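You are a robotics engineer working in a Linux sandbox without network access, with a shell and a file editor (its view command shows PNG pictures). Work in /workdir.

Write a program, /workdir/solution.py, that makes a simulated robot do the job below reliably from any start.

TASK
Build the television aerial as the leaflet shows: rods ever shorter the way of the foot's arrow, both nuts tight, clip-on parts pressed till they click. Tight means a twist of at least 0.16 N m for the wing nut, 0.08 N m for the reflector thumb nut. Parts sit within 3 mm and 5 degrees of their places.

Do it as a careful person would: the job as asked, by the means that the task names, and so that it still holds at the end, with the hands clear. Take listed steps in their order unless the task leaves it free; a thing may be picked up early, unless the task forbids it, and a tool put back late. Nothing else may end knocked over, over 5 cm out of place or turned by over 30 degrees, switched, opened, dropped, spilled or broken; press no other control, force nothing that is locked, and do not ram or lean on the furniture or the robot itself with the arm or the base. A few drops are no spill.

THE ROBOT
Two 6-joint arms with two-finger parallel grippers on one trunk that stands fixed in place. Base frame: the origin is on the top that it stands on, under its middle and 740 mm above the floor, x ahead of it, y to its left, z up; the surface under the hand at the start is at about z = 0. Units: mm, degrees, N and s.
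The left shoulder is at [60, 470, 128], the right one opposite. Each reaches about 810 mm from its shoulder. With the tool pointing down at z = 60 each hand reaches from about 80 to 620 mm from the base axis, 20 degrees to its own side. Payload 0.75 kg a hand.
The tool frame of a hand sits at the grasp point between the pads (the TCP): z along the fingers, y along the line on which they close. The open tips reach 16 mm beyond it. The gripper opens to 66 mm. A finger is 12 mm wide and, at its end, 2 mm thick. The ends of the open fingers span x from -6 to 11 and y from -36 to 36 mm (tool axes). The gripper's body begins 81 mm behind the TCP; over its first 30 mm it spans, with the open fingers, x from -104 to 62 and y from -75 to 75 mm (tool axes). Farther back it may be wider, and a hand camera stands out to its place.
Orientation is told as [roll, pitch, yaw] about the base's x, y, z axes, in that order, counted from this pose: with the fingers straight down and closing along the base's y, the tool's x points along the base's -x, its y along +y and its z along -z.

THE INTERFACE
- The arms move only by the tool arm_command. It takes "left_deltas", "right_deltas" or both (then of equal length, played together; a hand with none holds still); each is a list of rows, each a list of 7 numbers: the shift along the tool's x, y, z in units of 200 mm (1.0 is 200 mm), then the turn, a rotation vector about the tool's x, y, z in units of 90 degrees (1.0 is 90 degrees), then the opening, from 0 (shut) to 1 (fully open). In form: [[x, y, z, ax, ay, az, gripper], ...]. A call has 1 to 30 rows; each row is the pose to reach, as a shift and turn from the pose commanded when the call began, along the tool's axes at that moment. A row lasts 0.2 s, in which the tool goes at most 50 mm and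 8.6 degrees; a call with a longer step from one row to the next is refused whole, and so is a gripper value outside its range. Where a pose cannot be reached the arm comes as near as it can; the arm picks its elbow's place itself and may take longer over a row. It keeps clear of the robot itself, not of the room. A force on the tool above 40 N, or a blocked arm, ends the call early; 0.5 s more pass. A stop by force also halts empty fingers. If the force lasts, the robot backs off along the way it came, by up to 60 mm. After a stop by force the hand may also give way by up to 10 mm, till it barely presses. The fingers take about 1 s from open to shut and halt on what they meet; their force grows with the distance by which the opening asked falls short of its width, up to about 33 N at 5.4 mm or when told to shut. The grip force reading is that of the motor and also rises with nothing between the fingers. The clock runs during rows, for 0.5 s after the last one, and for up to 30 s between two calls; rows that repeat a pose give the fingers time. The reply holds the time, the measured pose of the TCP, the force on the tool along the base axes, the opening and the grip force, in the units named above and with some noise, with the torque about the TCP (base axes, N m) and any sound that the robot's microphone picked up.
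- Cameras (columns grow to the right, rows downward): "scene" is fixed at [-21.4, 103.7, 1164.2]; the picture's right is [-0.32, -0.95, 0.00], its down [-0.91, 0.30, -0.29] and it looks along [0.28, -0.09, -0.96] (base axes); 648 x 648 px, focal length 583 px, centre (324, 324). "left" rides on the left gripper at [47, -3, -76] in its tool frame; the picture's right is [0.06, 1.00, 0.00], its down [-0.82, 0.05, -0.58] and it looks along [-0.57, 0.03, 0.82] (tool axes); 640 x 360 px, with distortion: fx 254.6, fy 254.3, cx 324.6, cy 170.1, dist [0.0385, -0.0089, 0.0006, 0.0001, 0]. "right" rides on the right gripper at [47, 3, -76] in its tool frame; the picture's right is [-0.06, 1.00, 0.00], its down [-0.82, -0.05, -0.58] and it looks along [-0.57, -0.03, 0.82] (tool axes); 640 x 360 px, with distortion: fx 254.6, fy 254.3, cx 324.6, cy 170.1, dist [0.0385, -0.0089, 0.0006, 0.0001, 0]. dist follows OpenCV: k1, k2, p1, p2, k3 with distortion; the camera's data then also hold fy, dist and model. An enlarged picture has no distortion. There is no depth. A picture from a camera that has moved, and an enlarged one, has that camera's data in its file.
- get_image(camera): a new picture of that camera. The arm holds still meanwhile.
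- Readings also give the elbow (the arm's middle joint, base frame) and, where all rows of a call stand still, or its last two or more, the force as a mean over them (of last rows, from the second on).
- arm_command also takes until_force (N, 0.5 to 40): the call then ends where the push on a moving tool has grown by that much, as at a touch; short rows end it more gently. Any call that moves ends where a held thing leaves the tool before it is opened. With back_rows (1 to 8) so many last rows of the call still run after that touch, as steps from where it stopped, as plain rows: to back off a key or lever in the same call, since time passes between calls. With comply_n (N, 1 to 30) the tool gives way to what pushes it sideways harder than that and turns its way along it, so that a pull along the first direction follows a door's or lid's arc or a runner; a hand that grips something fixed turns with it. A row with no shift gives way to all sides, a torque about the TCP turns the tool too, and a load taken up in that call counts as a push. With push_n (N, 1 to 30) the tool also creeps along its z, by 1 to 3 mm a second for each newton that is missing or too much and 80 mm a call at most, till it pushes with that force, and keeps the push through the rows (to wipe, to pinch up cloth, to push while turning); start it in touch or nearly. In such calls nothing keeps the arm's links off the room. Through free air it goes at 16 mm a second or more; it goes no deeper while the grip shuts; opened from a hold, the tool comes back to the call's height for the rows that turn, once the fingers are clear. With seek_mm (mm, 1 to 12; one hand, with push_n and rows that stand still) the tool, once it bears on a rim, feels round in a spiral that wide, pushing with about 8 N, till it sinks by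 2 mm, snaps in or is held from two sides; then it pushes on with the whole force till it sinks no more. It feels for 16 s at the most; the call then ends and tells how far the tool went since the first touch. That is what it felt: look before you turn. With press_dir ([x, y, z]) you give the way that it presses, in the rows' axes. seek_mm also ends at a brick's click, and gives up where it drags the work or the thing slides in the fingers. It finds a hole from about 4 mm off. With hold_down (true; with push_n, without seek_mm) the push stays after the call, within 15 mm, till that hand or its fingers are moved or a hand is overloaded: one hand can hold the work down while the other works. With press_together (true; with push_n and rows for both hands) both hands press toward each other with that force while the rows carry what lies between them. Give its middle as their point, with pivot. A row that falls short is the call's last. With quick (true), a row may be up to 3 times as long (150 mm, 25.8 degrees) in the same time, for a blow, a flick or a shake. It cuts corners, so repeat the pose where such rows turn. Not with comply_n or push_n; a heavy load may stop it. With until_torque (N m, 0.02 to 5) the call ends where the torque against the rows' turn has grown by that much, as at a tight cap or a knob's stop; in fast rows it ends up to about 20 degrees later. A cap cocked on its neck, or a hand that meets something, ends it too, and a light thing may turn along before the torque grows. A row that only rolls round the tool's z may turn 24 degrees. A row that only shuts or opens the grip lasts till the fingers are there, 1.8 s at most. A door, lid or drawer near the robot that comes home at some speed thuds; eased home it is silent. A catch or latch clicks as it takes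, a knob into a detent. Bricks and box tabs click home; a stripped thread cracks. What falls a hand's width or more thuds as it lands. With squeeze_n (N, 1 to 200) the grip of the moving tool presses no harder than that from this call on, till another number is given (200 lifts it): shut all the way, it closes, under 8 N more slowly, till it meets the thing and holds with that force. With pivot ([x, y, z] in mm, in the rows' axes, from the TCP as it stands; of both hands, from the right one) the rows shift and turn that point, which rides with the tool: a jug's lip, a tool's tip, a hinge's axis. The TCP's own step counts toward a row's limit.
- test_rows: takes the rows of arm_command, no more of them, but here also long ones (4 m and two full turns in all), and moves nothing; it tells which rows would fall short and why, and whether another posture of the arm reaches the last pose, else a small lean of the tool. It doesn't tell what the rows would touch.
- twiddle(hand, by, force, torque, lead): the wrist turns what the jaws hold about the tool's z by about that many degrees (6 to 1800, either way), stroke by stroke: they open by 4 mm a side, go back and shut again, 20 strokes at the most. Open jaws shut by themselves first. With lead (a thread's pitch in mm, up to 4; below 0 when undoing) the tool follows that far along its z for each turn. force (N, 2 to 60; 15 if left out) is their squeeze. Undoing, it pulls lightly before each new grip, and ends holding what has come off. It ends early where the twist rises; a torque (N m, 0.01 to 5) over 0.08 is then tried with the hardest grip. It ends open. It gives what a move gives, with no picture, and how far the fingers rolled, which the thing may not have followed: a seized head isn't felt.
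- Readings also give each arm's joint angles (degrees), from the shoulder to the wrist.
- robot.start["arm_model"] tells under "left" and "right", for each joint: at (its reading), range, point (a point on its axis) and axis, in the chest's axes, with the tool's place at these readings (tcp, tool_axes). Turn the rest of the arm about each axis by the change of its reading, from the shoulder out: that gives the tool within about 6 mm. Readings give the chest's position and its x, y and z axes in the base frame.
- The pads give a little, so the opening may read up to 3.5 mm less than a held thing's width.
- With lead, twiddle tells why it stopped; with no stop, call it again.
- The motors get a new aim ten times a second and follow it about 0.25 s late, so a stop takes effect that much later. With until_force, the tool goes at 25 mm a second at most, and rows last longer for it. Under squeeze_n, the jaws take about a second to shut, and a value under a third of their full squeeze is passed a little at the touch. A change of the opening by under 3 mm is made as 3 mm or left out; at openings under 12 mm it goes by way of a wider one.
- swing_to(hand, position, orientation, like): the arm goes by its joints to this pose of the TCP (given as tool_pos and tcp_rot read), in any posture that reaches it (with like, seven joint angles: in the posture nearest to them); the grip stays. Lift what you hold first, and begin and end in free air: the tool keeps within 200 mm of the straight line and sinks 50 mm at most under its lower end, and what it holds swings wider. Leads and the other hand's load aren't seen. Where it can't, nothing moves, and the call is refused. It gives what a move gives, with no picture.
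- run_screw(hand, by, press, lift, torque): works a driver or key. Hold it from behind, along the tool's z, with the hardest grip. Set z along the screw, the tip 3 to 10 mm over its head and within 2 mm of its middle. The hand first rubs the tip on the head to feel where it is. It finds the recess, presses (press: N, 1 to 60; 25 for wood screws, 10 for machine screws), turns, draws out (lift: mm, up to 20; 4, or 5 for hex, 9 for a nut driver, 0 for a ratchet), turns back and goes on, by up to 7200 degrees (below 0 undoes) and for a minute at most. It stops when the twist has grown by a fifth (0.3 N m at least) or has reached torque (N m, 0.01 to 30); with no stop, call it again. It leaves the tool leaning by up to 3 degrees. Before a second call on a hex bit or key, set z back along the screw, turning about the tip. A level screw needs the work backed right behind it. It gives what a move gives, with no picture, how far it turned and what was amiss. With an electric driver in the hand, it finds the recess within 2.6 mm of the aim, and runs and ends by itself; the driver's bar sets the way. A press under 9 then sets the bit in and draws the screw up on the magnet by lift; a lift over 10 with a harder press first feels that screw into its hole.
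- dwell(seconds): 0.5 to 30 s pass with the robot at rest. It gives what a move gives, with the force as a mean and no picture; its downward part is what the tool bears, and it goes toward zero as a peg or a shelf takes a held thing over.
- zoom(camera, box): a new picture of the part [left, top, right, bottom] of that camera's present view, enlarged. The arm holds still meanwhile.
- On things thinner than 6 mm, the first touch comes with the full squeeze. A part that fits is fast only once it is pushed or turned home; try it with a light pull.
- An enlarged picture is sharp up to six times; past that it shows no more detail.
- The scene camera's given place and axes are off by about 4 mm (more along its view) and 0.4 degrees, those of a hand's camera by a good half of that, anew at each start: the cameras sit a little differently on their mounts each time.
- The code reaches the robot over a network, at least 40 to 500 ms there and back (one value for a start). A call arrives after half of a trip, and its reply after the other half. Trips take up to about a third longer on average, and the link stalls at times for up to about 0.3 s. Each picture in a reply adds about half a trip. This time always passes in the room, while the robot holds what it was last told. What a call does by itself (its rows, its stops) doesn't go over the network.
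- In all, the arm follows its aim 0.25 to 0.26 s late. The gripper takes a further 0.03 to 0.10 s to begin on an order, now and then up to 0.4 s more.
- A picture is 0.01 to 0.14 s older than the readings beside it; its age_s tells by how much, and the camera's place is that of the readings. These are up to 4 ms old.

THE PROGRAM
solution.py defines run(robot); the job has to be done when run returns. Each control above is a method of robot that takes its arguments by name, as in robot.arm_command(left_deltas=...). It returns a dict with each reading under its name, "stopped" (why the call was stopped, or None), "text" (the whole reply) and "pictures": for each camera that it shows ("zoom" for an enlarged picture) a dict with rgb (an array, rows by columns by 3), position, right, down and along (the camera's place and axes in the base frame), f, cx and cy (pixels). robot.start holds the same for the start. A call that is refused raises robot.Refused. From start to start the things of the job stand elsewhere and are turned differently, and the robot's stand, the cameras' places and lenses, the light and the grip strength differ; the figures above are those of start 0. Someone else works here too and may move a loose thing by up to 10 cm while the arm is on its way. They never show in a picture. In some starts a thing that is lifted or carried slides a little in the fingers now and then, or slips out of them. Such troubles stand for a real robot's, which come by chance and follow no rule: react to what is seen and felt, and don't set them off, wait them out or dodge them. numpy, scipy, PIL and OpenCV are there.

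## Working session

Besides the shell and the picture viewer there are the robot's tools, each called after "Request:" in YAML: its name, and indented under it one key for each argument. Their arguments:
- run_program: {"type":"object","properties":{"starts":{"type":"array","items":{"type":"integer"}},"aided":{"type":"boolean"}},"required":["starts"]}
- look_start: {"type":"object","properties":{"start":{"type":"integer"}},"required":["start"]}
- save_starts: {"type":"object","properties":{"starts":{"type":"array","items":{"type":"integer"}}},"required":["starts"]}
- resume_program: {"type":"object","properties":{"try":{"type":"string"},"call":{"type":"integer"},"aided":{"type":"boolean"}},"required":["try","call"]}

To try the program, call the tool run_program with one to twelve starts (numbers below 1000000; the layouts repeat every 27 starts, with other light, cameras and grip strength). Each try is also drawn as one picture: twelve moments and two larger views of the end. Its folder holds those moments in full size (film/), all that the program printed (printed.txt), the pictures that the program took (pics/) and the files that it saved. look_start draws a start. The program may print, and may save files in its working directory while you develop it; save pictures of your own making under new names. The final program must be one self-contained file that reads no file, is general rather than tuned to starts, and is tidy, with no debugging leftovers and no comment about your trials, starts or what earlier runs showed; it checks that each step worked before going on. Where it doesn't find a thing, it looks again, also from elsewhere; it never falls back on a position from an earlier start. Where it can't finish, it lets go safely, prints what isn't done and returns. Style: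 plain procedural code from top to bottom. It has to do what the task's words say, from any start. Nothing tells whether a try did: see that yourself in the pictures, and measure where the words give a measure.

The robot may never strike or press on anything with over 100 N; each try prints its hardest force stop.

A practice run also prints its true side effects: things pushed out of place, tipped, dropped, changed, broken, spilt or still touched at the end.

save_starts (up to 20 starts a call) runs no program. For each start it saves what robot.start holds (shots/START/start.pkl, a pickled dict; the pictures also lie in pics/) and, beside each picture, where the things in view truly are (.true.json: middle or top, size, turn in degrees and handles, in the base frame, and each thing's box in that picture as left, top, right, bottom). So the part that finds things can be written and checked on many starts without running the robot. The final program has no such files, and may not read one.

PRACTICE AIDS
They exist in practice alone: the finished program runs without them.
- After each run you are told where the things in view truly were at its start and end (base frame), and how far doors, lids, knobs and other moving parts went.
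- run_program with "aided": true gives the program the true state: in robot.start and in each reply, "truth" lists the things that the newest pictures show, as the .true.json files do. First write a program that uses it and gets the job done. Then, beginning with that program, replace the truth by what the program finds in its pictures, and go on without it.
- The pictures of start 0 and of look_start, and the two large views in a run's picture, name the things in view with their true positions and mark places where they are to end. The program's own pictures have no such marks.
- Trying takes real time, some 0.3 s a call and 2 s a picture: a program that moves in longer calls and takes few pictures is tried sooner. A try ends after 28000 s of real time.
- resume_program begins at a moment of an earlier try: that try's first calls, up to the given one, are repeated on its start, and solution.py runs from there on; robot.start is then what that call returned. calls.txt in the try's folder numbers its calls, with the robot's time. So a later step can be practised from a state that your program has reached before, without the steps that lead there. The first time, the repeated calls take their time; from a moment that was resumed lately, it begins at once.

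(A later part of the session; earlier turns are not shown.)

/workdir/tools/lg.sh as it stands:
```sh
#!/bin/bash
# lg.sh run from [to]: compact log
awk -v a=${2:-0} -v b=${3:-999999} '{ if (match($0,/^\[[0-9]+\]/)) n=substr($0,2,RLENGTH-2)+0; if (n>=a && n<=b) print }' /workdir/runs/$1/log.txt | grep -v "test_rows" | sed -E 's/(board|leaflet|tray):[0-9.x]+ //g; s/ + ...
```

```bash
cd /workdir; cat src/85_measure.py src/90_job.py exp/harness.py exp/x1.py
```

```text
# ---------------------------------------------------------------- measuring from close by

def shows(view, body):
    local = apply(inv(view["camera"]["T"]), middle(body))
    off = np.abs(project(view, local) - view["size"] / 2) - view["size"] / 2
    return local[2] < body["shape"]["radius"] or off.max() * local[2] < 1.3 * body["shape"]["radius"] * view["f"]


def observe(views, loose=None, search=0.0):
    """Corrects the hands' poses, their grips and the aerial's pose by the views, and that of one loose part."""
    cameras = {view["camera"]["hand"]: view["camera"] for view in views}
    bodies = [body for body in WORLD.values() if any(shows(view, body) for view in views)]
    held, nodes, ties, before = [arm["held"] for arm in ARM.values()], [], [], []
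    for hand, camera in cameras.items():
        arm = ARM[hand]
        nodes.append(camera)
        ties.append(tie(None, camera, 1.5, 0.4, modelled_pose(hand, arm["q"], arm["model"]) @ arm["mount"]))
        if arm["held"]:
            pads = {"T": camera["T"] @ inv(arm["mount"]) @ pose(PAD)}
            nodes += [pads, WORLD[arm["held"]]]
            ties += [tie(camera, pads, (2, 0.5, 2), (2, 6, 2)), tie(pads, nodes[-1], 0.01, 0.01)]
    for name, body in WORLD.items():
        if name == loose:
            ties.append(tie(WORLD[STEPS[name][0]], body, 3, (4, 4, 15), body["seat"]) if name in FITTED else resting_tie(name))
        elif name == "foot":
            ties.append(tie(None, body, (1.5, 1.5, 0.02), (0.02, 0.02, 1)))
        elif name in FITTED:
            ties.append(tie(WORLD[STEPS[name][0]], body, 0.3, 1.0 if name == "mast" else 0.6, body["seat"]))
        elif name not in held and any(body is b for b in bodies):
            ties.append(tie(None, body, 0.8, min(2, 50 / body["shape"]["radius"])))
            before.append((body, body["T"]))
        else:
            continue
        nodes.append(body)
    fit(views, bodies, nodes, ties, WORLD.values(), search, rounds=(12, 7, 4, 3), most=500)
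    for body, T in before:
        body["T"] = T
    for hand, camera in cameras.items():
        arm = ARM[hand]
        tool = camera["T"] @ inv(arm["mount"])
        arm["trim"] = tool @ inv(modelled_pose(hand, arm["q"], arm["model"]))
        if arm["held"]:
            arm["grip"] = inv(tool) @ WORLD[arm["held"]]["T"]
        update_pose(hand)


def resting_tie(name):
    """A part that lies nearly flat on one level lies quite flat there."""
    body = WORLD[name]
    T, upward = body["T"], np.argmax(np.abs(body["T"][2, :3]))
    axis, points = T[:3, upward] * np.sign(T[2, upward]), apply(T, body["shape"]["probes"])
    ground = support_height(points[points[:, 2] < points[:, 2].min() + 9])
    if name == "mast" or axis[2] < np.cos(np.radians(8 if body["shape"]["radius"] < 60 else 2)) or np.ptp(ground) > 1:
        return rest_tie(body)
    flat = pose(middle(body), rot(np.cross(axis, EZ), np.degrees(np.arccos(min(axis[2], 1))))) @ pose(-middle(body)) @ T
    rise = ground[0] - lowest(body_at(flat, body["shape"]))
    up = np.arange(3) == upward
    return tie(None, body, np.where(up, 0.4, 6), np.where(up, 10, 0.5), shifted(flat, rise * EZ)) if abs(rise) < 3 else rest_tie(body)


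def part_views(camera, body):
    """Enlarged views that cover the part, and last a wide one."""
    shape = body["shape"]
    length = shape["high"] - shape["low"]
    count = int(length.max() / 110) + 1
    steps = (np.arange(count) - (count - 1) / 2)[:, None] * np.eye(3)[np.argmax(length)] * length.max() / count
    size = np.linalg.norm(length) + 25 if count == 1 else 130
    aims = [aim for aim in apply(body["T"], shape["centre"] + steps) if unit(apply(inv(camera["T"]), aim))[2] > 0.62]
    return [hand_view(camera, aim, size) for aim in aims] + [hand_view(camera, middle(body), max(260, 2.3 * shape["radius"]))]


def like_before(name, T, before):
    """Of the poses in which the part looks as at T, the nearest to the one before; a round one has its x axis level."""
    turn = 180 if name == "wing nut" else STEPS[name][2] if name in STEPS else 360
    if name in ROUND:
        x = np.cross(T[:3, 2], EZ) if abs(T[2, 2]) < 0.9 else before[:3, 0]
        T = frame(T[:3, 3], np.cross(T[:3, 2], x), T[:3, 2])
    return min((T @ pose(R=rot(EZ, angle)) for angle in range(0, 360, max(turn, 180))), key=lambda twin: gap(twin, before)[1])


def face(name):
    """Brings a free hand's camera to where it sees a loose part well. Gives that hand, or None."""
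    body = WORLD[name]
    aim, far = middle(body), 170 + 0.45 * body["shape"]["radius"]
    points = apply(body["T"], body["shape"]["probes"][::1 + len(body["shape"]["probes"]) // 50])
    for distances, elevations, margin in (((far, far + 50), (65, 50), 30), ((far - 35, far + 20, far + 110), (85, 68, 50, 35), 14)):
        for hand in sorted(HANDS, key=lambda hand: np.linalg.norm(aim - SHOULDER[hand])):
            if go_and_look(hand, aim, distances, elevations, points, margin):
                return hand
    return None


def inspect(name):
    """Looks from close by at where a loose part is thought to lie. Tells whether it may be there."""
    body, known, hand = WORLD[name], standing(name), face(name)
    if hand is None:
        return True
    aim, before, views = middle(body), body["T"], part_views(hand_camera(hand), body)
    whole = views[0] if len(views) == 2 else views[-1]
    observe(views, name, search=4)
    if name == "boom":
        body["T"] = best_twin(views[:-1], body, known)
        observe(views, name)
    if body["shape"]["radius"] < 60 or body["matched"] < 0.8:
        found = recognise([whole], name, [(whole, apply(before, LOOKS[name][1]))], known, also=[before, body["T"]])
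        if found["score"] < 0.9 and body["matched"] < 0.8:
            del WORLD[name]
            look_for([dict(views[-1], area=(aim - 170, aim + 170))], [name])
            return False
        if found["score"] >= 0.9:
            body["T"] = found["T"]
            observe(views, name)
    body["T"] = like_before(name, body["T"], before)
    return True


def search(name):
    """Looks for a part all over the bench: with the fixed camera, and then with the hands'."""
    for hand in HANDS:
        rest(hand)
    look_for([dict(scene_view(), area=(BENCH.min(0), BENCH.max(0)))], [name])
    aims = [np.array([x, y, 10.0]) for x in (60, 230, 400) for y in range(-680, 600, 170)]
    while aims and name not in WORLD:
        aim = aims.pop(0)
        hand = "left" if aim[1] > 0 else "right"
        if go_and_look(hand, aim, (250, 320), (75, 55)):
            look_for([dict(hand_view(hand_camera(hand), aim, 260), area=(aim - 200, aim + 200))], [name])


def take_stock():
    """Checks with the fixed camera that the loose parts lie as they are thought to, and looks for those that do not."""
    for hand in HANDS:
        rest(hand)
    view, doubtful = dict(scene_view(), area=(BENCH.min(0), BENCH.max(0))), {}
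    for name in [name for name in STEPS if name in WORLD and "seat" not in WORLD[name]]:
        body = judge([view], name, WORLD[name]["T"], standing(name))
        if body["shown"] > 0.6 and body["edges"] + 0.5 * body["colour"] < 0.75:
            doubtful[name] = WORLD.pop(name)
    look_for([view], missing())
    WORLD.update({**doubtful, **WORLD})


def locate(name):
    """Makes sure of how a loose part lies now, unless it has just been measured on the aerial."""
    if "seat" in WORLD.get(name, ()):
        return
    for _ in range(8):
        if name not in WORLD:
            search(name)
        if name not in WORLD:
            break
        place = middle(WORLD[name])
        if inspect(name):
            return
        REJECTED.append((name, place))
    raise Trouble(f"the {name} is not to be found")


def station(hand, aim, subjects, coming=()):
    """Takes the free hand to where its camera sees the subjects round the aim well, and from aside of the other one."""
    obstacles = [*WORLD.values(), *fixtures(), *arm_bodies(OTHER[hand]), *coming]
    screens = [*WORLD.values(), *arm_bodies(OTHER[hand])]
    other = unit((ARM[OTHER[hand]]["T"] @ ARM[OTHER[hand]]["mount"])[:3, 3] * [1, 1, 0] - aim * [1, 1, 0])
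    groups = [apply(body["T"], body["shape"]["probes"]) for body in subjects]
    groups = [points[np.argsort(np.linalg.norm(points - aim, axis=1))[:90:2]] for points in groups]
    worth, ranked = {}, []
    for order, T in enumerate(viewpoints(hand, aim, (180, 230, 290), (15, 28, 42))):
        eye = (T @ ARM[hand]["mount"])[:3, 3]
        key = tuple(np.round(eye))
        if key not in worth:
            seen = min(in_sight(eye, points, screens).mean() for points in groups)
            aside = 1 - (unit((eye - aim) * [1, 1, 0]) @ other) ** 2
            worth[key] = (0.05 + seen) * (0.4 + aside) * (1.4 - unit(eye - aim)[2]) / (100 + np.linalg.norm(eye - aim))
        ranked.append((worth[key] / (1 + order / 1000), T))
    ranked.sort(key=lambda entry: -entry[0])
    travel_to_any(hand, (T for _, T in ranked if hand_fits(hand, T, FULL_WIDTH, obstacles, 25, 25)))


def close_views(aim):
    return [hand_view(camera, aim, size) for camera in map(hand_camera, HANDS) for size in (60, 210)]


# ---------------------------------------------------------------- the job

SETBACKS = (Trouble, ArithmeticError, LookupError, ValueError)


def attempt(what, step, *arguments):
    """Tells whether the step has worked; if not, prints why."""
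    try:
        step(*arguments)
    except (*SETBACKS, RIG["robot"].Refused) as trouble:
        print(f"{what}: {trouble}")
        return False
    return True


def set_down_here(hand):
    """The last resort: lowers what is held till it stands on something, and lets go."""
    arm = ARM[hand]
    if arm["held"]:
        body = WORLD[arm["held"]]
        things = standing() + fixtures()
        drops = np.arange(0, lowest(body), 2.0)
        drop = next((mm for mm in drops if clearance([body_at(shifted(body["T"], -mm * EZ), body["shape"])], things, 1) < 1), lowest(body))
        attempt("setting down", farthest_move, hand, -drop * EZ, 3.0)
        let_go(hand, arm["width"] + 10)


def empty_hands():
    for hand in HANDS:
        if not any(attempt("putting back", empty_hand, hand) for _ in range(3)):
            attempt("letting go", set_down_here, hand)


def do_step(name, tries):
    if tries:
        take_stock()
    if name not in FITTED:
        for other in shut_in_by(name) if tries < 3 else ():
            put_aside(other)
        fit_part(name)
    if name in NUTS:
        tighten(name)


def build():
    """Goes through the leaflet's steps, each till it has worked. Gives the parts that are not done."""
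    to_do = list(STEPS)
    while to_do:
        for tries in range(8):
            if attempt(to_do[0], do_step, to_do[0], tries):
                break
            empty_hands()
        else:
            break
        to_do.pop(0)
    return to_do


def prepare():
    survey()
    for name in missing():
        if name not in WORLD:
            search(name)
    WORLD["foot"]["group"] = "aerial"


def run(robot):
    connect(robot)
    to_do = build() if attempt("survey", prepare) else list(STEPS)
    for hand in HANDS:
        attempt("going to rest", rest, hand)
    print("Not done: " + ", ".join(to_do) if to_do else "The aerial is built.")


# ================= development harness (not part of the final program)
import pickle, time, traceback, os, json, sys, functools
np.set_printoptions(precision=2, suppress=True, linewidth=200)
DEV = {"n": 0, "pic": 0}
LOG = open("log.txt", "w", buffering=1)
def log(*a): print(f"[{DEV['n']}]", *a, file=LOG)
class Proxy:
    def __init__(s, robot): s.r = robot; s.start = robot.start; s.Refused = robot.Refused
    def __getattr__(s, name):
        def call(**k):
            DEV["n"] += 1
            r = getattr(s.r, name)(**k)
            if name not in ("zoom", "get_image"):
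                extra = {a: b for a, b in r.items() if not a.startswith(("left_", "right_", "chest", "left joints", "right joints", "every")) and a not in ("text", "pictures", "clock", "truth") and b}
                if extra: log("   !", name, str(extra)[:90 if name == "test_rows" else 600])
                DEV["text"] = r["text"]
            return r
        return call
def checkpoint(label):
    world = {k: {a: b for a, b in v.items() if a != "shape"} for k, v in WORLD.items()}
    pickle.dump(dict(n=DEV["n"], world=world, arm=ARM, scene=SCENE, light=LIGHT, rejected=REJECTED, fitted=FITTED), open(f"ck_{label}.pkl".replace(" ", "_"), "wb"))
    log("checkpoint", label)
def restore(path, robot):
    d = pickle.load(open(path, "rb")); RIG["robot"] = robot
    WORLD.clear(); WORLD.update({k: dict(v, shape=SHAPES[k]) for k, v in d["world"].items()})
    for h in HANDS: ARM[h].clear(); ARM[h].update({"among": None, "hold": None, **d["arm"][h]})
    SCENE.update(d["scene"]); LIGHT.update(d["light"]); REJECTED[:] = d["rejected"]; FITTED[:] = d["fitted"]; DEV["n"] = d["n"]
def drawn(view, bodies):
    im = (255 * (np.clip(view["image"][..., ::-1], 0, 255) / 255.) ** 0.7).astype(np.uint8).copy()
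    for b in bodies:
        if shows(view, b):
            for u, v in np.round(outline(view, b, list(WORLD.values()), 1200)[1]).astype(int): im[v, u] = (255, 0, 255)
    return im
def brief(v):
    if isinstance(v, np.ndarray) and v.shape == (4, 4): return f"T{v[:3,3].round(1)}"
    if isinstance(v, dict) and "last" in v: return f"leg({brief(v['from'])} -> {brief(v['to'])} last {v['last']})"
    if isinstance(v, dict) and "opening" in v:
        T = v["T"] @ v["hold"]["T"]
        return f"{v['hold']['hand']} w{v['hold']['width']}/{v['opening']:.0f} at {v['T'][:3,3].round()} lean {np.degrees(np.arccos(-T[2,2])):.0f} up {v['T'][2,2]:.1f} out {v['out'][2]:.0f} q{joint_room(joints_for(v['hold']['hand'], T)):.0f}"
    if isinstance(v, dict): return "{..}"
    if isinstance(v, (list, tuple)) and len(v) and isinstance(v[0], (dict, np.ndarray)): return f"[{len(v)}]"
    return str(np.round(v, 2) if isinstance(v, (float, np.ndarray)) else v)
def traced(name):
    f = globals()[name]
    def g(*a, **k):
        log(">", name, *map(brief, a), *(f"{x}={brief(y)}" for x, y in k.items()))
        try: r = f(*a, **k)
        except Trouble as e: log("<", name, "TROUBLE", e); raise
        if r is not None: log("<", name, brief(r))
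        return r
    globals()[name] = g
_observe = observe
def observe(views, loose=None, search=0.0):
    for b in WORLD.values(): b["seen"] = 0
    old = {k: b["T"] for k, b in WORLD.items()}; tools = {h: ARM[h]["T"] for h in HANDS}; grips = {h: ARM[h].get("grip") for h in HANDS}
    _observe(views, loose, search)
    hands = sorted({v["camera"]["hand"] for v in views})
    log("  observe", " ".join(f"{h} d{ARM[h]['T'][:3,3]-tools[h][:3,3]}/{gap(tools[h],ARM[h]['T'])[1]:.1f}" for h in hands),
        " ".join(f"{k}:{b['matched']:.2f}x{b['seen']}" for k, b in WORLD.items() if b["seen"]),
        f"moved {middle(WORLD[loose])-apply(old[loose],SHAPES[loose]['centre'])}/{gap(old[loose],WORLD[loose]['T'])[1]:.1f}" if loose else "")
    for h in hands:
        if ARM[h]["held"]:
            n = ARM[h]["held"]; e = ARM[h]["grip"] @ ARM[h]["hold"]["T"]
            log("     grip", apply(e, PAD) - PAD, np.degrees(rotvec(e)), "width", ARM[h]["width"])
    ims = [cv2.resize(drawn(v, WORLD.values()), (640, 358)) for v in views][:4]
    ims += [ims[0] * 0] * (len(ims) % 2)
    cv2.imwrite(f"o{DEV['n']:04d}.jpg", np.vstack([np.hstack(ims[i:i + 2]) for i in range(0, len(ims), 2)]))
_settle = settle
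def settle(hand, T, within, free=True):
    n = DEV["n"]; r = _settle(hand, T, within, free)
    if DEV["n"] > n: log("  settle", DEV["n"] - n, "calls, miss", r, f"{gap(T, ARM[hand]['T'])[1]:.1f} bias", ARM[hand]["bias"], "F", ARM[hand]["force"])
    return r
_recognise = recognise
def recognise(views, name, *a, **k):
    r = _recognise(views, name, *a, **k)
    if r and k.get("also"): log("  recognise", name, {x: round(float(r[x]), 2) for x in ("score", "edges", "colour", "shown", "seen")}, "off", np.round(gap(r["T"], k["also"][0]), 1))
    return r
_offset = offset
def offset(name, turn):
    r = _offset(name, turn); log("  offset", name, r[:3, 3], np.degrees(rotvec(r))); return r
def finish():
    checkpoint("end")
    log("cpu", round(time.process_time())); print("calls", DEV["n"], "cpu", round(time.process_time()))
for _n in "inspect search plan pick_up put_down put_aside take_stock let_go lower_into_place press turn_nut do_step explored_route".split(): traced(_n)
_travel_to_any = travel_to_any
def travel_to_any(hand, poses):
    r = _travel_to_any(hand, poses)
    if not r: log("  NOWHERE", sys._getframe(1).f_code.co_name, hand)
    return r
_measure_seat = measure_seat
def measure_seat(name):
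    r = _measure_seat(name); log("  SEAT", name, r[:3, 3], np.degrees(rotvec(r)), f"{WORLD[name]['matched']:.2f}"); return r
_play = play
def play(hand, commands, **options):
    _play(hand, commands, **options)
    who = sys._getframe(1).f_code.co_name; a = ARM[hand]
    if who == "press": log("    press F", a["force"], "z", pad_point(hand).round(1), "w", a["width"])
    if who == "swivel" and a["opening"] == 0: DEV.setdefault("tw", []).append(f"{-a['torque'] @ a['T'][:3, 2]:.2f}"); DEV["w"] = a["width"]
    if who == "swivel" and a["opening"] > 0 and len(DEV.get("tw", [])) > 17: log("    twist", *DEV.pop("tw"), "pad", pad_point(hand).round(1), DEV["w"])
_let_go = let_go
def let_go(hand, opening):
    if DEV.get("tw"): log("    twist", *DEV.pop("tw"), "pad", pad_point(hand).round(1))
    _let_go(hand, opening)
def attempt(what, step, *arguments):
    try:
        step(*arguments)
    except Exception as trouble:
        log("FAILED", what, trouble); print(f"[{DEV['n']}] {what}: {trouble}")
        if not isinstance(trouble, Trouble): traceback.print_exc(limit=-2); traceback.print_exc(file=LOG)
        DEV["fails"] = DEV.get("fails", 0) + 1; checkpoint(f"fail{DEV['fails']}")
        if DEV["fails"] > DEV.get("most", 9): raise KeyboardInterrupt
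        return False
    if step in (do_step, prepare): checkpoint(what); DEV.setdefault("done", []).append(what)
    if what == DEV.get("last"): raise KeyboardInterrupt
    return True
_run = run
def run(robot):
    global connect, prepare, do_step
    if os.path.exists("/workdir/resume.txt"):
        connect = lambda robot: restore(open("/workdir/resume.txt").read().strip(), robot)
        prepare = lambda: None
        step = do_step
        do_step = lambda name, tries: None if name in FITTED and not (name in NUTS and name == FITTED[-1] and (tries or DEV.get("retighten"))) else step(name, tries)
    try: _run(Proxy(robot))
    except KeyboardInterrupt: print("given up after", FITTED[-1])
    finish()


def press_home(hand, turn):
    name = ARM[hand]["held"]
    for most in (30, 34, 34):
        lower_into_place(hand, turn, 4.0)
        press(hand, most)
        if clicked():
            return
        observe(close_views(apply(place_of(name), STEPS[name][3] * EZ)), search=3)
        log("NOCLICK", name)
        if offset(name, turn)[2, 3] < 0.7 and name in ("balun", "lid", "cap"): return
        move(hand, over_place(hand, turn, STEPS[name][3] + 14), 3.0)
        move(hand, beside_place(hand, turn), 4.0)
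    raise Trouble(f"the {name} does not click")
DEV["most"] = 5
```

```bash
cd /workdir; cat src/50_arm.py src/60_look.py
```

```text
# ---------------------------------------------------------------- moving the arms
# Poses are true ones in the room; joint angles are as the motors read them.

RIG = {"heard": ""}
FULL_WIDTH = 66.0
PAD = np.array([3.0, 0.0, 16.0])   # the middle of the fingers' ends, in the tool's frame
REST = np.array([-8.0, -42.0, 122.0, 0.0, 95.0, 0.0])
STIFFNESS = np.array([43.0, 265.0, 227.0, 10.0, 37.0, 10.4])  # N m per radian
MODEL_SPREAD = np.array([3.0] * 6 + [0.5] * 3 + [12, 12, 2, 0.2, 0.2, 0.4] + [2, 2, 2, 0.3, 0.3, 0.3])


class Trouble(Exception):
    """A step has not worked."""


def small_pose(six):
    return pose(six[:3], cv2.Rodrigues(np.radians(six[3:]))[0])


def joint_errors(model, q):
    """What the joints truly stand at beyond their readings: a fixed part, and a droop under the arm's weight."""
    upper, fore = np.sin(np.radians(q[..., 1] + 11)), np.sin(np.radians(q[..., 1] + q[..., 2]))
    tool, none = np.sin(np.radians(q[..., 1] + q[..., 2] + q[..., 4])), np.zeros_like(upper)
    droop = [none, model[6] * (0.6 * upper + 0.4 * fore), model[7] * fore, none, model[8] * tool, none]
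    return model[:6] + np.stack(droop, -1)


def modelled_pose(hand, q, model):
    return small_pose(model[9:15]) @ links(hand, q + joint_errors(model, q))[-1] @ small_pose(model[15:])


def pose_for(hand, q):
    return ARM[hand]["trim"] @ modelled_pose(hand, q, ARM[hand]["model"])


def joints_for(hand, T):
    model = ARM[hand]["model"]
    q = posture(hand, inv(ARM[hand]["trim"] @ small_pose(model[9:15])) @ T @ inv(small_pose(model[15:])))
    return q - joint_errors(model, q - joint_errors(model, q))


def update_pose(hand):
    arm = ARM[hand]
    arm["T"] = pose_for(hand, arm["q"])
    if arm["held"]:
        WORLD[arm["held"]]["T"] = arm["T"] @ arm["grip"]


def take_readings(reply):
    RIG["heard"] += str(reply.get("heard", ""))
    for hand, arm in ARM.items():
        arm["q"] = posture(hand, tool_pose(reply[hand + "_tool_pos"], reply[hand + "_tcp_rot"]))
        arm["width"] = reply[hand + "_grip_width"]
        arm["force"] = np.array(reply.get(hand + "_mean force", reply[hand + "_wrist_force"]))
        arm["torque"] = np.array(reply[hand + "_ft_torque"])
        update_pose(hand)
    return reply


def connect(robot):
    RIG["robot"] = robot
    for hand, arm in ARM.items():
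        arm.update(model=np.zeros(len(MODEL_SPREAD)), trim=np.eye(4), held=None, hold=None, among=None, opening=FULL_WIDTH, known=False,
                   bias=np.zeros(6), samples=[])
    take_readings(robot.start)
    for hand, arm in ARM.items():
        lose_command(hand)
        arm["mount"] = inv(arm["T"]) @ camera_pose(robot.start["pictures"][hand])
    RIG["arms at start"] = arm_bodies("left") + arm_bodies("right") + fixtures()


def command_for(hand, q, way=0):
    """The command at which the joints come to rest at q, after turning this way (-1, 0 or 1 each) against friction."""
    reach = np.sin(np.radians(q[1] + 11))
    sag, sticking = np.array([0, 0.58 + 0.9 * reach, 0.37, 0, 0.05, 0]), np.array([0.17, 0.46 + 0.58 * reach, 0.37, 0.16, 0.16, 0.17])
    return q - sag - ARM[hand]["bias"] + sticking * way


def lose_command(hand):
    """After a stop or a feeling move, the arm's command is only known to be near where the arm stands."""
    arm = ARM[hand]
    arm.update(goal=arm["q"], sent=command_for(hand, arm["q"]), known=False)


def row_for(start, T, opening):
    step = inv(start) @ T
    return [*(step[:3, 3] / 200), *(rotvec(step) / (np.pi / 2)), opening / FULL_WIDTH]


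def play(hand, commands, **options):
    """Sends joint commands as rows of tool poses, with rows in between where a step is too long."""
    arm = ARM[hand]
    while len(commands):
        start, rows = links(hand, arm["sent"])[-1], []
        q, T = arm["sent"], start
        while len(commands) and len(rows) < 30 and gap(start, T)[1] < 150:
            mm, degrees = gap(T, links(hand, commands[0])[-1])
            only_roll = np.allclose(q[:5], commands[0][:5])
            parts = int(max(mm / 40, degrees / (22 if only_roll or options.get("quick") else 7.5))) + 1
            q = q + (commands[0] - q) / parts
            commands = commands[1:] if parts == 1 else commands
            T = links(hand, q)[-1]
            rows.append(row_for(start, T, arm["opening"]))
        reply = take_readings(RIG["robot"].arm_command(**{hand + "_deltas": rows}, **options))
        arm["sent"] = q
        if reply["stopped"]:
            lose_command(hand)
            raise Trouble(f"the {hand} arm was stopped: {reply['stopped']}")


def leading(hand, postures):
    """Commands that take the joints through the postures, each a little ahead by what friction holds back."""
    turned, way, commands = ARM[hand]["q"], np.zeros(6), []
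    for q in postures:
        moved = np.abs(q - turned) > (0.06, 0.15, 0.15, 0.1, 0.12, 0.1)
        way, turned = np.where(moved, np.sign(q - turned), way), np.where(moved, q, turned)
        commands.append(command_for(hand, q, way))
    return commands


def follow(hand, postures, free=True):
    """Goes through the postures and eases off at the end, so that the joints do not creep on."""
    arm, commands = ARM[hand], leading(hand, postures)
    arm["goal"] = postures[-1]
    play(hand, commands + commands[-1:] * 2 + [command_for(hand, postures[-1])])
    miss = arm["q"] - postures[-1]
    if free and arm["known"]:
        arm["bias"] = arm["bias"] + 0.1 * np.clip(miss, -0.4, 0.4)
    elif free:
        arm["sent"] = arm["sent"] + 0.6 * np.clip(miss, -1.5, 1.5)


def line_postures(hand, start, end, pace):
    mm, degrees = gap(start, end)
    count = int(max(mm, 4 * degrees) / pace) + 1
    return list(joints_for(hand, np.array([between(start, end, (i + 1) / count) for i in range(count)])))


def move(hand, T, pace=8.0, free=True):
    """Goes to T in a straight line, at pace mm a row; free tells that nothing is touched there."""
    postures = line_postures(hand, pose_for(hand, ARM[hand]["goal"]), T, pace)
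    if joint_room(np.array(postures)).min() < -4:
        raise Trouble(f"the {hand} arm does not reach that far")
    follow(hand, postures, free)


def settle(hand, T, within, free=True):
    """Goes to T, and again while the fingertips miss it by more than so many mm along the tool's axes."""
    for tries in range(6):
        miss = apply(inv(T) @ ARM[hand]["T"], PAD) - PAD
        if tries == 5 or np.all(np.abs(miss) < within) and gap(T, ARM[hand]["T"])[1] < 2.5:
            return miss
        move(hand, T, 3.0, free)


def set_fingers(hand, width, **options):
    arm, width = ARM[hand], float(np.clip(width, 0, FULL_WIDTH))
    if width != arm["opening"] or width > arm["width"] + 5:
        arm["opening"] = width
        play(hand, [arm["sent"]] * 2, **options)


def regain_command(hand):
    """Tells the arm anew which pose to hold, in free air."""
    arm = ARM[hand]
    q = command_for(hand, arm["q"])
    T = links(hand, q)[-1]
    try:
        reply = take_readings(RIG["robot"].swing_to(hand=hand, position=T[:3, 3].tolist(), like=np.insert(q, 2, 0).tolist(),
                                                    orientation=tool_angles(T).tolist()))
    except RIG["robot"].Refused:
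        return
    arm.update(goal=arm["q"], sent=q, known=not reply["stopped"])


def guard_allows(hand, T, back):
    """Near the robot's own body, asks whether the arm would go to T, coming along its fingers from so far back."""
    if clearance(finger_bodies(T, 30) + [body_at(T, PALM)], robot_stands(), 90) >= 90:
        return True
    ends = [command_for(hand, joints_for(hand, T @ pose(-mm * EZ))) for mm in (back, -8)]
    postures = np.vstack([np.linspace(ARM[hand]["sent"], raised(hand, ends[0], 110, -50), 11), ends])
    poses = links(hand, postures)[-1]
    rows = np.array([row_for(poses[0], T, 30) for T in poses[1:]])
    for before, row in zip(rows, rows[1:]):
        row[3:6] = min(row[3:6], row[3:6] - 4 * unit(row[3:6]), key=lambda turn: np.linalg.norm(turn - before[3:6]))
    try:
        short = RIG["robot"].test_rows(**{hand + "_deltas": rows.tolist()}).get(hand + " hand would fall short", "")
    except RIG["robot"].Refused:
        return False
    return "other arm" in short or not any(row in short.split("(")[0] for row in ("11", "12"))


def joint_line(hand, a, b, spacing):
    """Postures from a to b, so close that no part of the hand or its load goes further than spacing."""
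    arm = ARM[hand]
    lever = max(110, WORLD[arm["held"]]["shape"]["radius"]) if arm["held"] else 110
    poses = links(hand, np.linspace(a, b, 5))[-1]
    length = sum(mm + lever * np.radians(degrees) for mm, degrees in map(gap, poses, poses[1:]))
    return np.linspace(a, b, int(length / spacing) + 2)[1:]


def arm_at(hand, q):
    """The fingers, the palm and the two links of the arm in this posture, and then what it holds."""
    arm, T = ARM[hand], pose_for(hand, q)
    load = [body_at(T @ arm["grip"], SHAPES[arm["held"]])] if arm["held"] else []
    return finger_bodies(T, arm["width"]) + [body_at(T, PALM)] + link_bodies(hand, q) + load


def others_arm(hand):
    return arm_at(OTHER[hand], ARM[OTHER[hand]]["q"])


def posture_is_free(hand, q, room):
    """Whether the arm and its load keep so far from all things, and twice as far from the other arm."""
    obstacles, mine = standing() + fixtures(), arm_at(hand, q)
    load = mine[5:]
    return (hand_fits(hand, mine[2]["T"], ARM[hand]["width"], obstacles, room, room)
            and clearance(mine, others_arm(hand), 2 * room) >= 2 * room
            and (not load or lowest(load[0]) >= room and clearance(load, obstacles + mine[3:5], room) >= room))


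def route_is_free(hand, route, ends, margin):
    """Whether the arm keeps the margin all the way; near the ends (poses of the tool) less will do."""
    qs = np.vstack([joint_line(hand, a, b, 14) for a, b in zip(route, route[1:])])
    poses = pose_for(hand, qs)
    for i in np.argsort(np.arange(1, len(qs) + 1) * 0.618 % 1):
        from_end = min(mm + 2 * degrees for mm, degrees in (gap(poses[i], end) for end in ends))
        if from_end > 3 and not posture_is_free(hand, qs[i], min(margin, 0.5 + 0.2 * from_end)):
            return False
    return True


def raised(hand, q, rise, inward):
    """The posture with the wrist higher and nearer to the shoulder, and the tool as level as it was."""
    T = links(hand, q)[-1]
    toward = unit((SHOULDER[hand] - T[:3, 3]) * [1, 1, 0])
    return np.clip(posture(hand, shifted(T, rise * EZ + inward * toward)), JOINT_RANGE[:, 0] + 1, JOINT_RANGE[:, 1] - 1)


def explored_route(hand, start, end, tries):
    """Grows a tree of free moves from either end, till the two can be joined."""
    trees, ends, dice = ([[start]], [[end]]), pose_for(hand, np.array([start, end])), np.random.default_rng(0)
    weights = np.array([1, 1, 1, 0.5, 0.5, 0.35])
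    for _ in range(tries):
        aim = start + dice.random(6) * (end - start) + dice.normal(size=6) * 22 / weights
        aim, ways = np.clip(aim, JOINT_RANGE[:, 0] + 1, JOINT_RANGE[:, 1] - 1), []
        for tree in trees:
            way = min(tree, key=lambda way: np.linalg.norm((aim - way[-1]) * weights))
            step = aim - way[-1]
            q = way[-1] + step * min(1, dice.uniform(5, 35) / np.linalg.norm(step * weights))
            if route_is_free(hand, [way[-1], q], ends, 8):
                tree.append(way + [q])
            ways.append(tree[-1] if tree[-1][-1] is q else way)
        if route_is_free(hand, [ways[0][-1], ways[1][-1]], ends, 8):
            return ways[0] + ways[1][::-1]
    return None


def find_route(hand, start, end, apart, tries):
    """Postures that lead from start to end: by the shortest of some plain detours, or else by exploring."""
    if clearance(arm_at(hand, end), others_arm(hand), apart) < apart or not posture_is_free(hand, end, 0.5):
        return None
    detours = [(0, 0), (50, 0), (100, 30), (160, 70), (60, 100), (220, 140), (140, 200), (120, -70)]
    ups, downs = ([[raised(hand, q, *detour)] if any(detour) else [] for detour in detours] for q in (start, end))
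    routes = [[start] + a + b + [end] for a, b in itertools.product(ups, downs)]
    routes += [[start] + a + [np.r_[a[0][:5], end[5]]] + b + [end] for a, b in zip(ups[1:], downs[1:])]
    routes += [[start] + a + [np.r_[b[0][:5], start[5]]] + b + [end] for a, b in zip(ups[1:], downs[1:])]
    routes.sort(key=lambda route: np.abs(np.diff(route, axis=0))[:, :3].sum())
    ends = pose_for(hand, np.array([start, end]))
    free = (route for margin in (22, 10) for route in routes if route_is_free(hand, route, ends, margin))
    return next(free, None) or explored_route(hand, start, end, tries)


def try_travel(hand, T, tries=0, ask_for_way=True):
    """Takes the hand through free air to T; the other arm makes way if it has to. Tells whether there is a way."""
    arm, other = ARM[hand], OTHER[hand]
    if not arm["known"]:
        regain_command(hand)
    end = joints_for(hand, T)
    if np.abs(end - arm["goal"]).max() < 0.5:
        return True
    if np.linalg.norm(T[:3, 3] - arm["T"][:3, 3]) > 100:
        arm["trim"] = np.eye(4)
        update_pose(hand)
        end = joints_for(hand, T)
    may_ask = ask_for_way and not ARM[other]["held"] and not ARM[other]["among"] and not resting(other)
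    route = may_ask and find_route(hand, arm["goal"], end, 50, 0)
    if not route and may_ask:
        try_travel(other, rest_pose(other), tries, False)
    route = route or find_route(hand, arm["goal"], end, 18, tries)
    if not route:
        return False
    postures = []
    for a, b in zip(route, route[1:]):
        shares = np.linspace(0, 1, len(joint_line(hand, a, b, 24 if arm["held"] else 32)) + 3)[1:]
        postures += [a + (b - a) * (0.5 - 0.5 * np.cos(np.pi * t)) for t in shares]
    follow(hand, postures)
    if np.abs(arm["q"] - end).max() > 4:
        lose_command(hand)
        raise Trouble(f"the {hand} arm has not arrived")
    return True


def travel(hand, T):
    if not try_travel(hand, T, 400):
        raise Trouble(f"the {hand} arm has no free way")


def travel_to_any(hand, poses):
    """Takes the hand to the first of the poses to which there is a way, and opens it there. Tells whether there is one."""
    first, again = itertools.tee(itertools.islice((T for T in poses if guard_allows(hand, T, 0)), 6))
    arrived = any(try_travel(hand, T) for T in first) or any(try_travel(hand, T, 150) for T in itertools.islice(again, 2))
    if arrived:
        set_fingers(hand, FULL_WIDTH)
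    return arrived


def rest_pose(hand):
    return modelled_pose(hand, REST, ARM[hand]["model"])


def resting(hand):
    return np.abs(ARM[hand]["goal"] - REST).max() < 3


def rest(hand):
    if not resting(hand):
        travel(hand, rest_pose(hand))


# ---------------------------------------------------------------- taking pictures

SCENE = {}   # the fixed camera
BENCH = np.array([(x, y, z) for x in (10, 620) for y in (-700, 600) for z in (0, 60)], float)


def zoom(camera, box):
    return RIG["robot"].zoom(camera=camera, box=[round(float(edge), 1) for edge in box])["pictures"]["zoom"]


def scene_view(points=BENCH, scale=3):
    """The fixed camera's view of all the points, pieced together from enlarged pictures."""
    whole, side = SCENE["picture"], 648 // scale
    centre = np.array([whole["cx"], whole["cy"]])
    pixels = project({"f": whole["f"], "centre": centre}, apply(inv(SCENE["T"]), points))
    low, high = np.clip(pixels.min(0), 0, 640).astype(int), np.clip(pixels.max(0) + 1, 8, 648).astype(int)
    hull, size = cv2.convexHull(pixels.astype(np.float32)), np.maximum(high - low, 8) * scale
    image = np.zeros((size[1], size[0], 3), np.uint8)
    for corner in itertools.product(*(np.minimum(range(a, max(b, a + 1), side), 648 - side) for a, b in zip(low, high))):
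        square = np.float32(corner + side * np.array([(0, 0), (1, 0), (1, 1), (0, 1)]))
        if cv2.intersectConvexConvex(hull, square)[0] > 0:
            tile = zoom("scene", [*corner, *square[2]])
            gain = whole["f"] * scale / tile["f"]
            shift = (centre - low) * scale - 0.5 - gain * (np.array([tile["cx"], tile["cy"]]) - 0.5)
            cv2.warpAffine(tile["rgb"], np.c_[gain * np.eye(2), np.round(shift, 2)], tuple(size.tolist()), image,
                           cv2.INTER_NEAREST, cv2.BORDER_TRANSPARENT)
    cx, cy = (centre - low) * scale
    view = make_view({"rgb": image, "f": whole["f"] * scale, "cx": cx, "cy": cy}, SCENE)
    view["blind"] = arm_bodies("left") + arm_bodies("right") + robot_stands()
    return view


def hand_camera(hand):
    arm = ARM[hand]
    return {"T": arm["T"] @ arm["mount"], "hand": hand, "q": arm["q"]}


def hand_view(camera, aim=None, size=None):
    """A hand camera's view of so many mm round the aim, or all that it sees."""
    box = [0, 0, 640, 360]
    if aim is not None:
        local = apply(inv(camera["T"]), aim)
        flat = local[:2] / max(local[2], 1)
        pixel = np.array([324.6, 170.1]) + 254.5 * flat * (1 + 0.035 * min(flat @ flat, 2))
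        half = np.clip(0.5 * size * 254.5 / max(local[2], 1), 30, 180) * np.array([16 / 9, 1])
        pixel = np.clip(pixel, half, np.array([640, 360]) - half)
        box = [*(pixel - half), *(pixel + half)]
    return dict(make_view(zoom(camera["hand"], box), camera), blind=blind_spots(camera))


def blind_spots(camera):
    """What of the robot may hide things from a hand's camera; its own fingers go with the camera."""
    arm = ARM[camera["hand"]]
    fingers = finger_bodies(inv(arm["mount"]), arm["width"], FINGERS_SEEN)
    other = arm_bodies(OTHER[camera["hand"]])
    return ([dict(body, rides=True, halo=1.0) for body in fingers]
            + [dict(body, halo=2.0) for body in other] + robot_stands())


def viewpoints(hand, aim, distances, elevations, points=()):
    """The reachable tool poses from which the hand's camera sees the aim, and as many of the points as can be."""
    arm, poses = ARM[hand], []
    rays = [inv(arm["mount"] @ pose(R=rot(EX, pitch))) for pitch in ((8, 21) if len(points) else (8,))]
    for distance, elevation, azimuth, ray in itertools.product(distances, elevations, range(0, 360, 20), rays):
        back = rot(EZ, azimuth) @ rot(EY, -elevation) @ EX
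        T = frame(aim + distance * back, rot(EZ, azimuth) @ EY, -back)
        poses.append(T @ joint_turn(2, np.arange(0, 360, 30)) @ ray)
    poses = np.concatenate(poses)
    qs = joints_for(hand, poses)
    poses, qs = poses[joint_room(qs) > 3], qs[joint_room(qs) > 3]
    cost = np.abs(qs - arm["q"]) @ [1, 1, 1, 0.5, 0.5, 0.2] + 8 * np.maximum(15 - joint_room(qs), 0) + 1.5 * np.abs(qs[:, 3])
    if len(points):
        screens = [body for body in standing() + fixtures() if np.linalg.norm(middle(body) - aim) < 120 + body["shape"]["radius"]]
        shares = np.array([seen_share(hand, T, FULL_WIDTH, points, screens) for T in poses])
        good = shares > 0.55 * shares.max(initial=0)
        poses, cost = poses[good], (cost - 700 * shares)[good]
    return poses[np.argsort(cost)]


def seen_share(hand, T, width, points, screens):
    """Which share of the points the hand's camera would see with the tool at T."""
    camera = T @ ARM[hand]["mount"]
    local = apply(inv(camera), points)
    inside = np.all(np.abs(local[:, :2]) < local[:, 2:] * [1.05, 0.6], 1)
    return np.mean(inside & in_sight(camera[:3, 3], points, finger_bodies(T, width - 3, FINGERS_SEEN) + screens))


def in_sight(eye, points, bodies):
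    free = np.ones(len(points), bool)
    for body in bodies:
        free &= ~hidden(points, eye, body, -0.3)
    return free


def go_and_look(hand, aim, distances=(270,), elevations=(70, 55), points=(), margin=30):
    """Takes the hand to where its camera sees the aim from above. Tells whether there is such a place."""
    obstacles, mount = standing() + fixtures(), ARM[hand]["mount"]
    return travel_to_any(hand, (T for T in viewpoints(hand, aim, distances, elevations, points)
                                if T[2, 3] > 15 + 4 * margin and hand_fits(hand, T, FULL_WIDTH, obstacles, margin)
                                and in_sight((T @ mount)[:3, 3], np.array([aim + 30 * EZ]), fixtures()).all()))
```

```bash
cd /workdir; for s in 0 2 7 14; do echo == $s; grep -E "NOCLICK|heard|SEAT|FAILED|checkpoint" runs/034_start$s/log.txt | cut -c1-150; done
```

```text
== 0
[64] checkpoint survey
[84] FAILED mast the left arm was stopped: stopped in row 13 (left hand): the held thing left the tool; the commanded pose is now the measured one
[84] checkpoint fail1
[140] FAILED mast the mast is not to be made out in the fingers
[140] checkpoint fail2
[243]    ! arm_command {'heard': 'snap'}
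[250]   SEAT mast [ 0.06 -0.01 -0.96] [-0.13 -0.1  -0.2 ] 0.86
[250] checkpoint mast
[295]   SEAT boom [-0.19  0.19 -0.07] [ 0.48 -0.05  0.13] 0.91
[295] checkpoint boom
[391]   SEAT clamp [0.7  0.11 0.01] [-0.03 -0.06 -0.04] 0.90
[391] checkpoint clamp
[461]   SEAT wing nut [ 0.02 -0.07  5.11] [ 0.25  0.11 57.04] 0.86
[594]   SEAT wing nut [ 0.09  0.03 -0.11] [-0.48  0.06  5.86] 0.83
[594] checkpoint wing nut
[664]   SEAT reflector [-0.48 -0.21 -0.19] [-0.   -0.01  0.37] 0.90
[664] checkpoint reflector
[788]   SEAT thumb nut [ 0.06 -0.1   4.22] [-0.37 -0.21  0.  ] 0.88
[924]   SEAT thumb nut [-0.29 -0.42 -0.28] [-1.51  0.3  -0.  ] 0.78
[950]   SEAT thumb nut [-0.21 -0.01 -0.27] [-0.48 -0.01  0.  ] 0.84
[950] checkpoint thumb nut
[990]    ! arm_command {'heard': 'snap'}
[997]   SEAT dipole [ 0.1  -0.11 -0.07] [ 0.08 -0.18  0.13] 0.79
[997] checkpoint dipole
[1055] NOCLICK balun
[1061]   SEAT balun [-0.32 -0.36  0.16] [ 0.52 -0.23  0.04] 0.75
[1061] checkpoint balun
[1104]    ! arm_command {'heard': 'snap'}
[1111]   SEAT lid [-0.29 -0.01  1.13] [ 0.07  0.13 -0.47] 0.92
[1111] checkpoint lid
[1123] FAILED cap the cap is not in the fingers
[1123] checkpoint fail3
[1150] FAILED cap the cap is not in the fingers
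[1150] checkpoint fail4
[1175] FAILED cap the cap is not in the fingers
[1175] checkpoint fail5
[1199] FAILED cap the cap is not in the fingers
[1199] checkpoint fail6
[1199] checkpoint end
== 2
[48] checkpoint survey
[81]    ! arm_command {'heard': 'snap'}
[88]   SEAT mast [-0.14  0.13 -0.24] [-0.07  0.04  0.65] 0.91
[88] checkpoint mast
[95] FAILED boom there is no way to take the boom
[95] checkpoint fail1
[179]   SEAT boom [-0.3  0.1 -0. ] [-0.44  0.05 -0.61] 0.89
[179] checkpoint boom
[217]   SEAT clamp [ 0.5  -0.18 -0.05] [ 0.21 -0.16  0.02] 0.90
[217] checkpoint clamp
[279]   SEAT wing nut [0.76 0.02 5.12] [  0.73  -0.18 -56.22] 0.81
[416]   SEAT wing nut [ 0.58 -0.18 -0.06] [-0.59 -0.15 50.82] 0.84
[416] checkpoint wing nut
[452]   SEAT reflector [ 0.59 -0.06 -0.11] [-0.15  0.01  0.05] 0.92
[452] checkpoint reflector
[661]   SEAT thumb nut [0.08 0.02 4.08] [-0.3 -0.   0. ] 0.87
[790]   SEAT thumb nut [-0.19 -0.03 -0.37] [-0.42  0.95 -0.  ] 0.93
[813]   SEAT thumb nut [-0.   -0.03 -0.25] [-0.39  0.31 -0.  ] 0.85
[813] checkpoint thumb nut
[849]    ! arm_command {'heard': 'snap'}
[856]   SEAT dipole [ 0.27 -0.09 -0.24] [ 0.31 -0.56  0.07] 0.79
[856] checkpoint dipole
[899] NOCLICK balun
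[905]   SEAT balun [0.42 0.41 0.12] [ 0.26  0.16 -0.11] 0.69
[905] checkpoint balun
[941]    ! arm_command {'heard': 'snap'}
[948]   SEAT lid [0.25 0.03 0.99] [0.28 0.51 0.42] 0.97
[948] checkpoint lid
[964] FAILED cap the cap is not in the fingers
[964] checkpoint fail2
[990] FAILED cap the cap is not in the fingers
[990] checkpoint fail3
[1013] FAILED cap the cap does not lie as it did
[1013] checkpoint fail4
[1036] FAILED cap the cap is not in the fingers
[1036] checkpoint fail5
[1062] FAILED cap the cap is not in the fingers
[1062] checkpoint fail6
[1062] checkpoint end
== 7
[46] checkpoint survey
[77]    ! arm_command {'heard': 'snap'}
[84]   SEAT mast [ 0.    0.2  -0.17] [-0.14  0.05  0.35] 0.90
[84] checkpoint mast
[128]   SEAT boom [ 0.6  -0.18  0.25] [ 0.08  0.52 -0.02] 0.91
[128] checkpoint boom
[163]   SEAT clamp [-0.41  0.32 -0.02] [-0.07 -0.08 -0.12] 0.90
[163] checkpoint clamp
[233]   SEAT wing nut [-0.51 -0.21  5.11] [-0.4  -0.31 25.73] 0.86
[367]   SEAT wing nut [-0.47 -0.07 -0.07] [  0.03   0.34 -35.95] 0.83
[367] checkpoint wing nut
[404]   SEAT reflector [-0.19  0.   -0.15] [ 0.23  0.1  -0.12] 0.89
[404] checkpoint reflector
[447]   SEAT thumb nut [-0.27  0.17  4.28] [-0.4  -0.09  0.  ] 0.86
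[609]   SEAT thumb nut [-0.86 -0.32 -0.32] [-1.23  1.03 -0.01] 0.92
[753]   SEAT thumb nut [-0.32  0.01 -0.24] [-0.29  0.19 -0.  ] 0.83
[753] checkpoint thumb nut
[793]    ! arm_command {'heard': 'snap'}
[800]   SEAT dipole [-0.11 -0.09 -0.32] [ 0.17 -1.02  0.13] 0.78
[800] checkpoint dipole
[844] NOCLICK balun
[850]   SEAT balun [-0.53 -0.3   0.32] [-0.11  0.42  0.23] 0.79
[850] checkpoint balun
[885]    ! arm_command {'heard': 'snap'}
[892]   SEAT lid [-0.05  0.2   1.42] [-0.16  0.17  0.84] 0.96
[892] checkpoint lid
[910] FAILED cap the cap is not in the fingers
[910] checkpoint fail1
[932] FAILED cap the cap is not in the fingers
[932] checkpoint fail2
[954] FAILED cap the cap is not in the fingers
[954] checkpoint fail3
[975] FAILED cap the cap is not in the fingers
[975] checkpoint fail4
[1006] FAILED cap the cap is not in the fingers
[1006] checkpoint fail5
[1044] FAILED cap the fingers do not get to the cap
[1044] checkpoint fail6
[1044] checkpoint end
== 14
[48] checkpoint survey
[86]    ! arm_command {'heard': 'snap'}
[93]   SEAT mast [ 0.04 -0.01 -0.03] [-0.14 -0.02  1.01] 0.94
[93] checkpoint mast
[125] FAILED boom there is no way to take the orange
[125] checkpoint fail1
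[176]   SEAT boom [0.38 0.03 0.02] [ 0.23  0.24 -0.02] 0.89
[176] checkpoint boom
[247]   SEAT clamp [ 0.2  -0.13  0.01] [-0.08  0.02  0.26] 0.93
[247] checkpoint clamp
[310]   SEAT wing nut [-0.31  0.23  5.2 ] [  0.03  -0.54 -34.45] 0.89
[437]   SEAT wing nut [-0.2   0.24 -0.02] [  0.18  -0.31 -84.54] 0.91
[437] checkpoint wing nut
[507]   SEAT reflector [ 0.43  0.32 -0.1 ] [ 0.24  0.1  -0.12] 0.89
[507] checkpoint reflector
[603]   SEAT thumb nut [-0.17  0.21  4.3 ] [-0.21 -0.13  0.  ] 0.86
[740]   SEAT thumb nut [-0.42 -0.17 -0.11] [-0.61  0.7  -0.  ] 0.87
[796]   SEAT thumb nut [-0.04 -0.02 -0.24] [-0.13 -0.11  0.  ] 0.84
[796] checkpoint thumb nut
[836]    ! arm_command {'heard': 'snap'}
[843]   SEAT dipole [-0.05  0.04  0.16] [ 0.09  0.11 -0.22] 0.80
[843] checkpoint dipole
[888] NOCLICK balun
[894]   SEAT balun [-0.24 -0.3   0.56] [0.25 0.3  0.68] 0.73
[894] checkpoint balun
[975]    ! arm_command {'heard': 'snap'}
[982]   SEAT lid [ 0.11 -0.3   1.21] [ 0.21 -0.07  0.54] 0.96
[982] checkpoint lid
[997] FAILED cap the cap is not in the fingers
[997] checkpoint fail2
[1025] FAILED cap the cap is not in the fingers
[1025] checkpoint fail3
[1056] FAILED cap the cap is not in the fingers
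[1056] checkpoint fail4
[1093] FAILED cap the cap is not in the fingers
[1093] checkpoint fail5
[1125] FAILED cap the cap is not in the fingers
[1125] checkpoint fail6
[1125] checkpoint end
```

```bash
cd /workdir; W=170 tools/lg.sh 034_start0 1111 1150; ls runs/034_start0 | grep -E "^o11[12]"; grep -n -E "^ *(1120|1121|1122|1123|1124|1125)\b" runs/034_start0/calls.txt | cut -c1-300; head -c 600 runs/034_start0/calls.txt
```

```text
[1111] observe left d[-0.21 0.32 0.02]/0.0 right d[0.09 0.24 0.88]/0.2 foot:0.76x556 dipole:0.81x823 reflector:0.85x1502 lid:0.92x1488 boom:0.94x895 balun:0.72x312 wing n
[1111] SEAT lid [-0.29 -0.01 1.13] [ 0.07 0.13 -0.47] 0.92
[1111] checkpoint lid
[1111] > do_step cap 0
[1111] > inspect cap
[1115] observe left d[ 0.4 -0.28 0.24]/0.4 foot:0.68x135 reflector:0.89x37 boom:0.77x26 cap:0.79x444 moved [-0.4 -0.23 0.33]/1.1
[1115] recognise cap {'score': 1.15, 'edges': 0.69, 'colour': 0.91, 'shown': 1.0, 'seen': 218.0} off [0.5 9. ]
[1115] observe left d[ 0.06 -0.1 0. ]/0.0 foot:0.64x134 reflector:0.89x37 boom:0.77x26 cap:0.79x436 moved [ 0.18 -0.08 -0.08]/1.4
[1115] < inspect True
[1115] > plan cap True
[1115] < plan leg(left w16/28 at [471. 306. 8.] lean 0 up 1.0 out 40 q36 -> left w16/28 at [365. 149. 159.] lean 1 up 1.0 out 1 q38 last True)
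[1115] > pick_up cap left w16/28 at [471. 306. 8.] lean 0 up 1.0 out 40 q36
[1120] observe left d[ 0.72 -0.65 -0.01]/0.5 cap:0.82x436 moved [ 0.02 0.19 -0.02]/2.6
[1121] settle 1 calls, miss [-1.81 -0.31 1.74] 0.3 bias [ 0.03 -0.41 1. -0.01 -0.68 0.09] F [-0.1 1.5 -0.6]
[1122] settle 1 calls, miss [ 0.31 -1.47 0.88] 0.1 bias [ 0.03 -0.41 1. -0.01 -0.68 0.09] F [ 3.6 -0.6 0.6]
[1123] < pick_up TROUBLE the cap is not in the fingers
[1123] < do_step TROUBLE the cap is not in the fingers
[1123] FAILED cap the cap is not in the fingers
[1123] checkpoint fail3
[1123] > let_go left 28
[1125] > do_step cap 1
[1125] > take_stock
[1138] > inspect cap
[1142] observe left d[ 0.24 -0.61 -0.1 ]/0.2 reflector:0.94x65 cap:0.85x444 moved [ 0.71 -0.02 0.09]/1.0
[1142] recognise cap {'score': 1.18, 'edges': 0.72, 'colour': 0.91, 'shown': 1.0, 'seen': 222.0} off [0.6 2. ]
[1142] observe left d[ 0.01 -0.03 0.04]/0.0 reflector:0.95x65 cap:0.86x444 moved [0.02 0.01 0.01]/0.3
[1142] < inspect True
[1142] > plan cap True
[1142] < plan leg(left w16/28 at [472. 307. 8.] lean 0 up 1.0 out 40 q44 -> left w16/28 at [367. 149. 159.] lean 0 up 1.0 out 1 q38 last True)
[1142] > pick_up cap left w16/28 at [472. 307. 8.] lean 0 up 1.0 out 40 q44
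[1145] observe left d[ 0.83 -0.06 0.41]/0.3 cap:0.78x436 moved [ 0.31 0.29 -0.1 ]/1.0
[1148] settle 2 calls, miss [-0.26 -1.43 0.9 ] 0.1 bias [-0.01 -0.3 0.88 -0.04 -0.6 0.07] F [ 1.4 -0.5 -0.4]
[1149] settle 1 calls, miss [-0.61 -0.28 1.01] 0.0 bias [-0.01 -0.3 0.88 -0.04 -0.6 0.07] F [-2.4 1. -0.2]
[1150] < pick_up TROUBLE the cap is not in the fingers
[1150] < do_step TROUBLE the cap is not in the fingers
[1150] FAILED cap the cap is not in the fingers
[1150] checkpoint fail4
[1150] > let_go left 28
o1111.jpg
o1115.jpg
o1120.jpg
1120:1120 1779.1 s zoom
1121:1121 1782.5 s arm_command
1122:1122 1784.9 s arm_command
1123:1123 1786.1 s arm_command
1124:1124 1787.3 s arm_command
1125:1125 1790.3 s arm_command
1 0.8 s swing_to
2 7.5 s arm_command
3 8.6 s arm_command
4 9.4 s swing_to
5 13.9 s arm_command
6 14.0 s zoom
7 14.1 s zoom
8 14.3 s zoom
9 14.4 s zoom
10 14.5 s zoom
11 14.7 s zoom
12 14.8 s zoom
13 15.0 s zoom
14 15.1 s zoom
15 29.0 s arm_command
16 29.1 s zoom
17 29.2 s zoom
18 30.4 s test_rows
19 34.0 s arm_command
20 34.1 s zoom
21 34.2 s zoom
22 41.1 s arm_command
23 41.2 s zoom
24 41.4 s zoom
25 44.8 s arm_command
26 44.9 s zoom
27 45.0 s zoom
28 48.8 s arm_command
29 48.9 s zoom
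30 49.0 s zoom
31 53.6 s arm_command
32 57.3 s arm_command
33 57.4 s zoom
34 57.5 s zoom
35 61.4 s arm_comman
```

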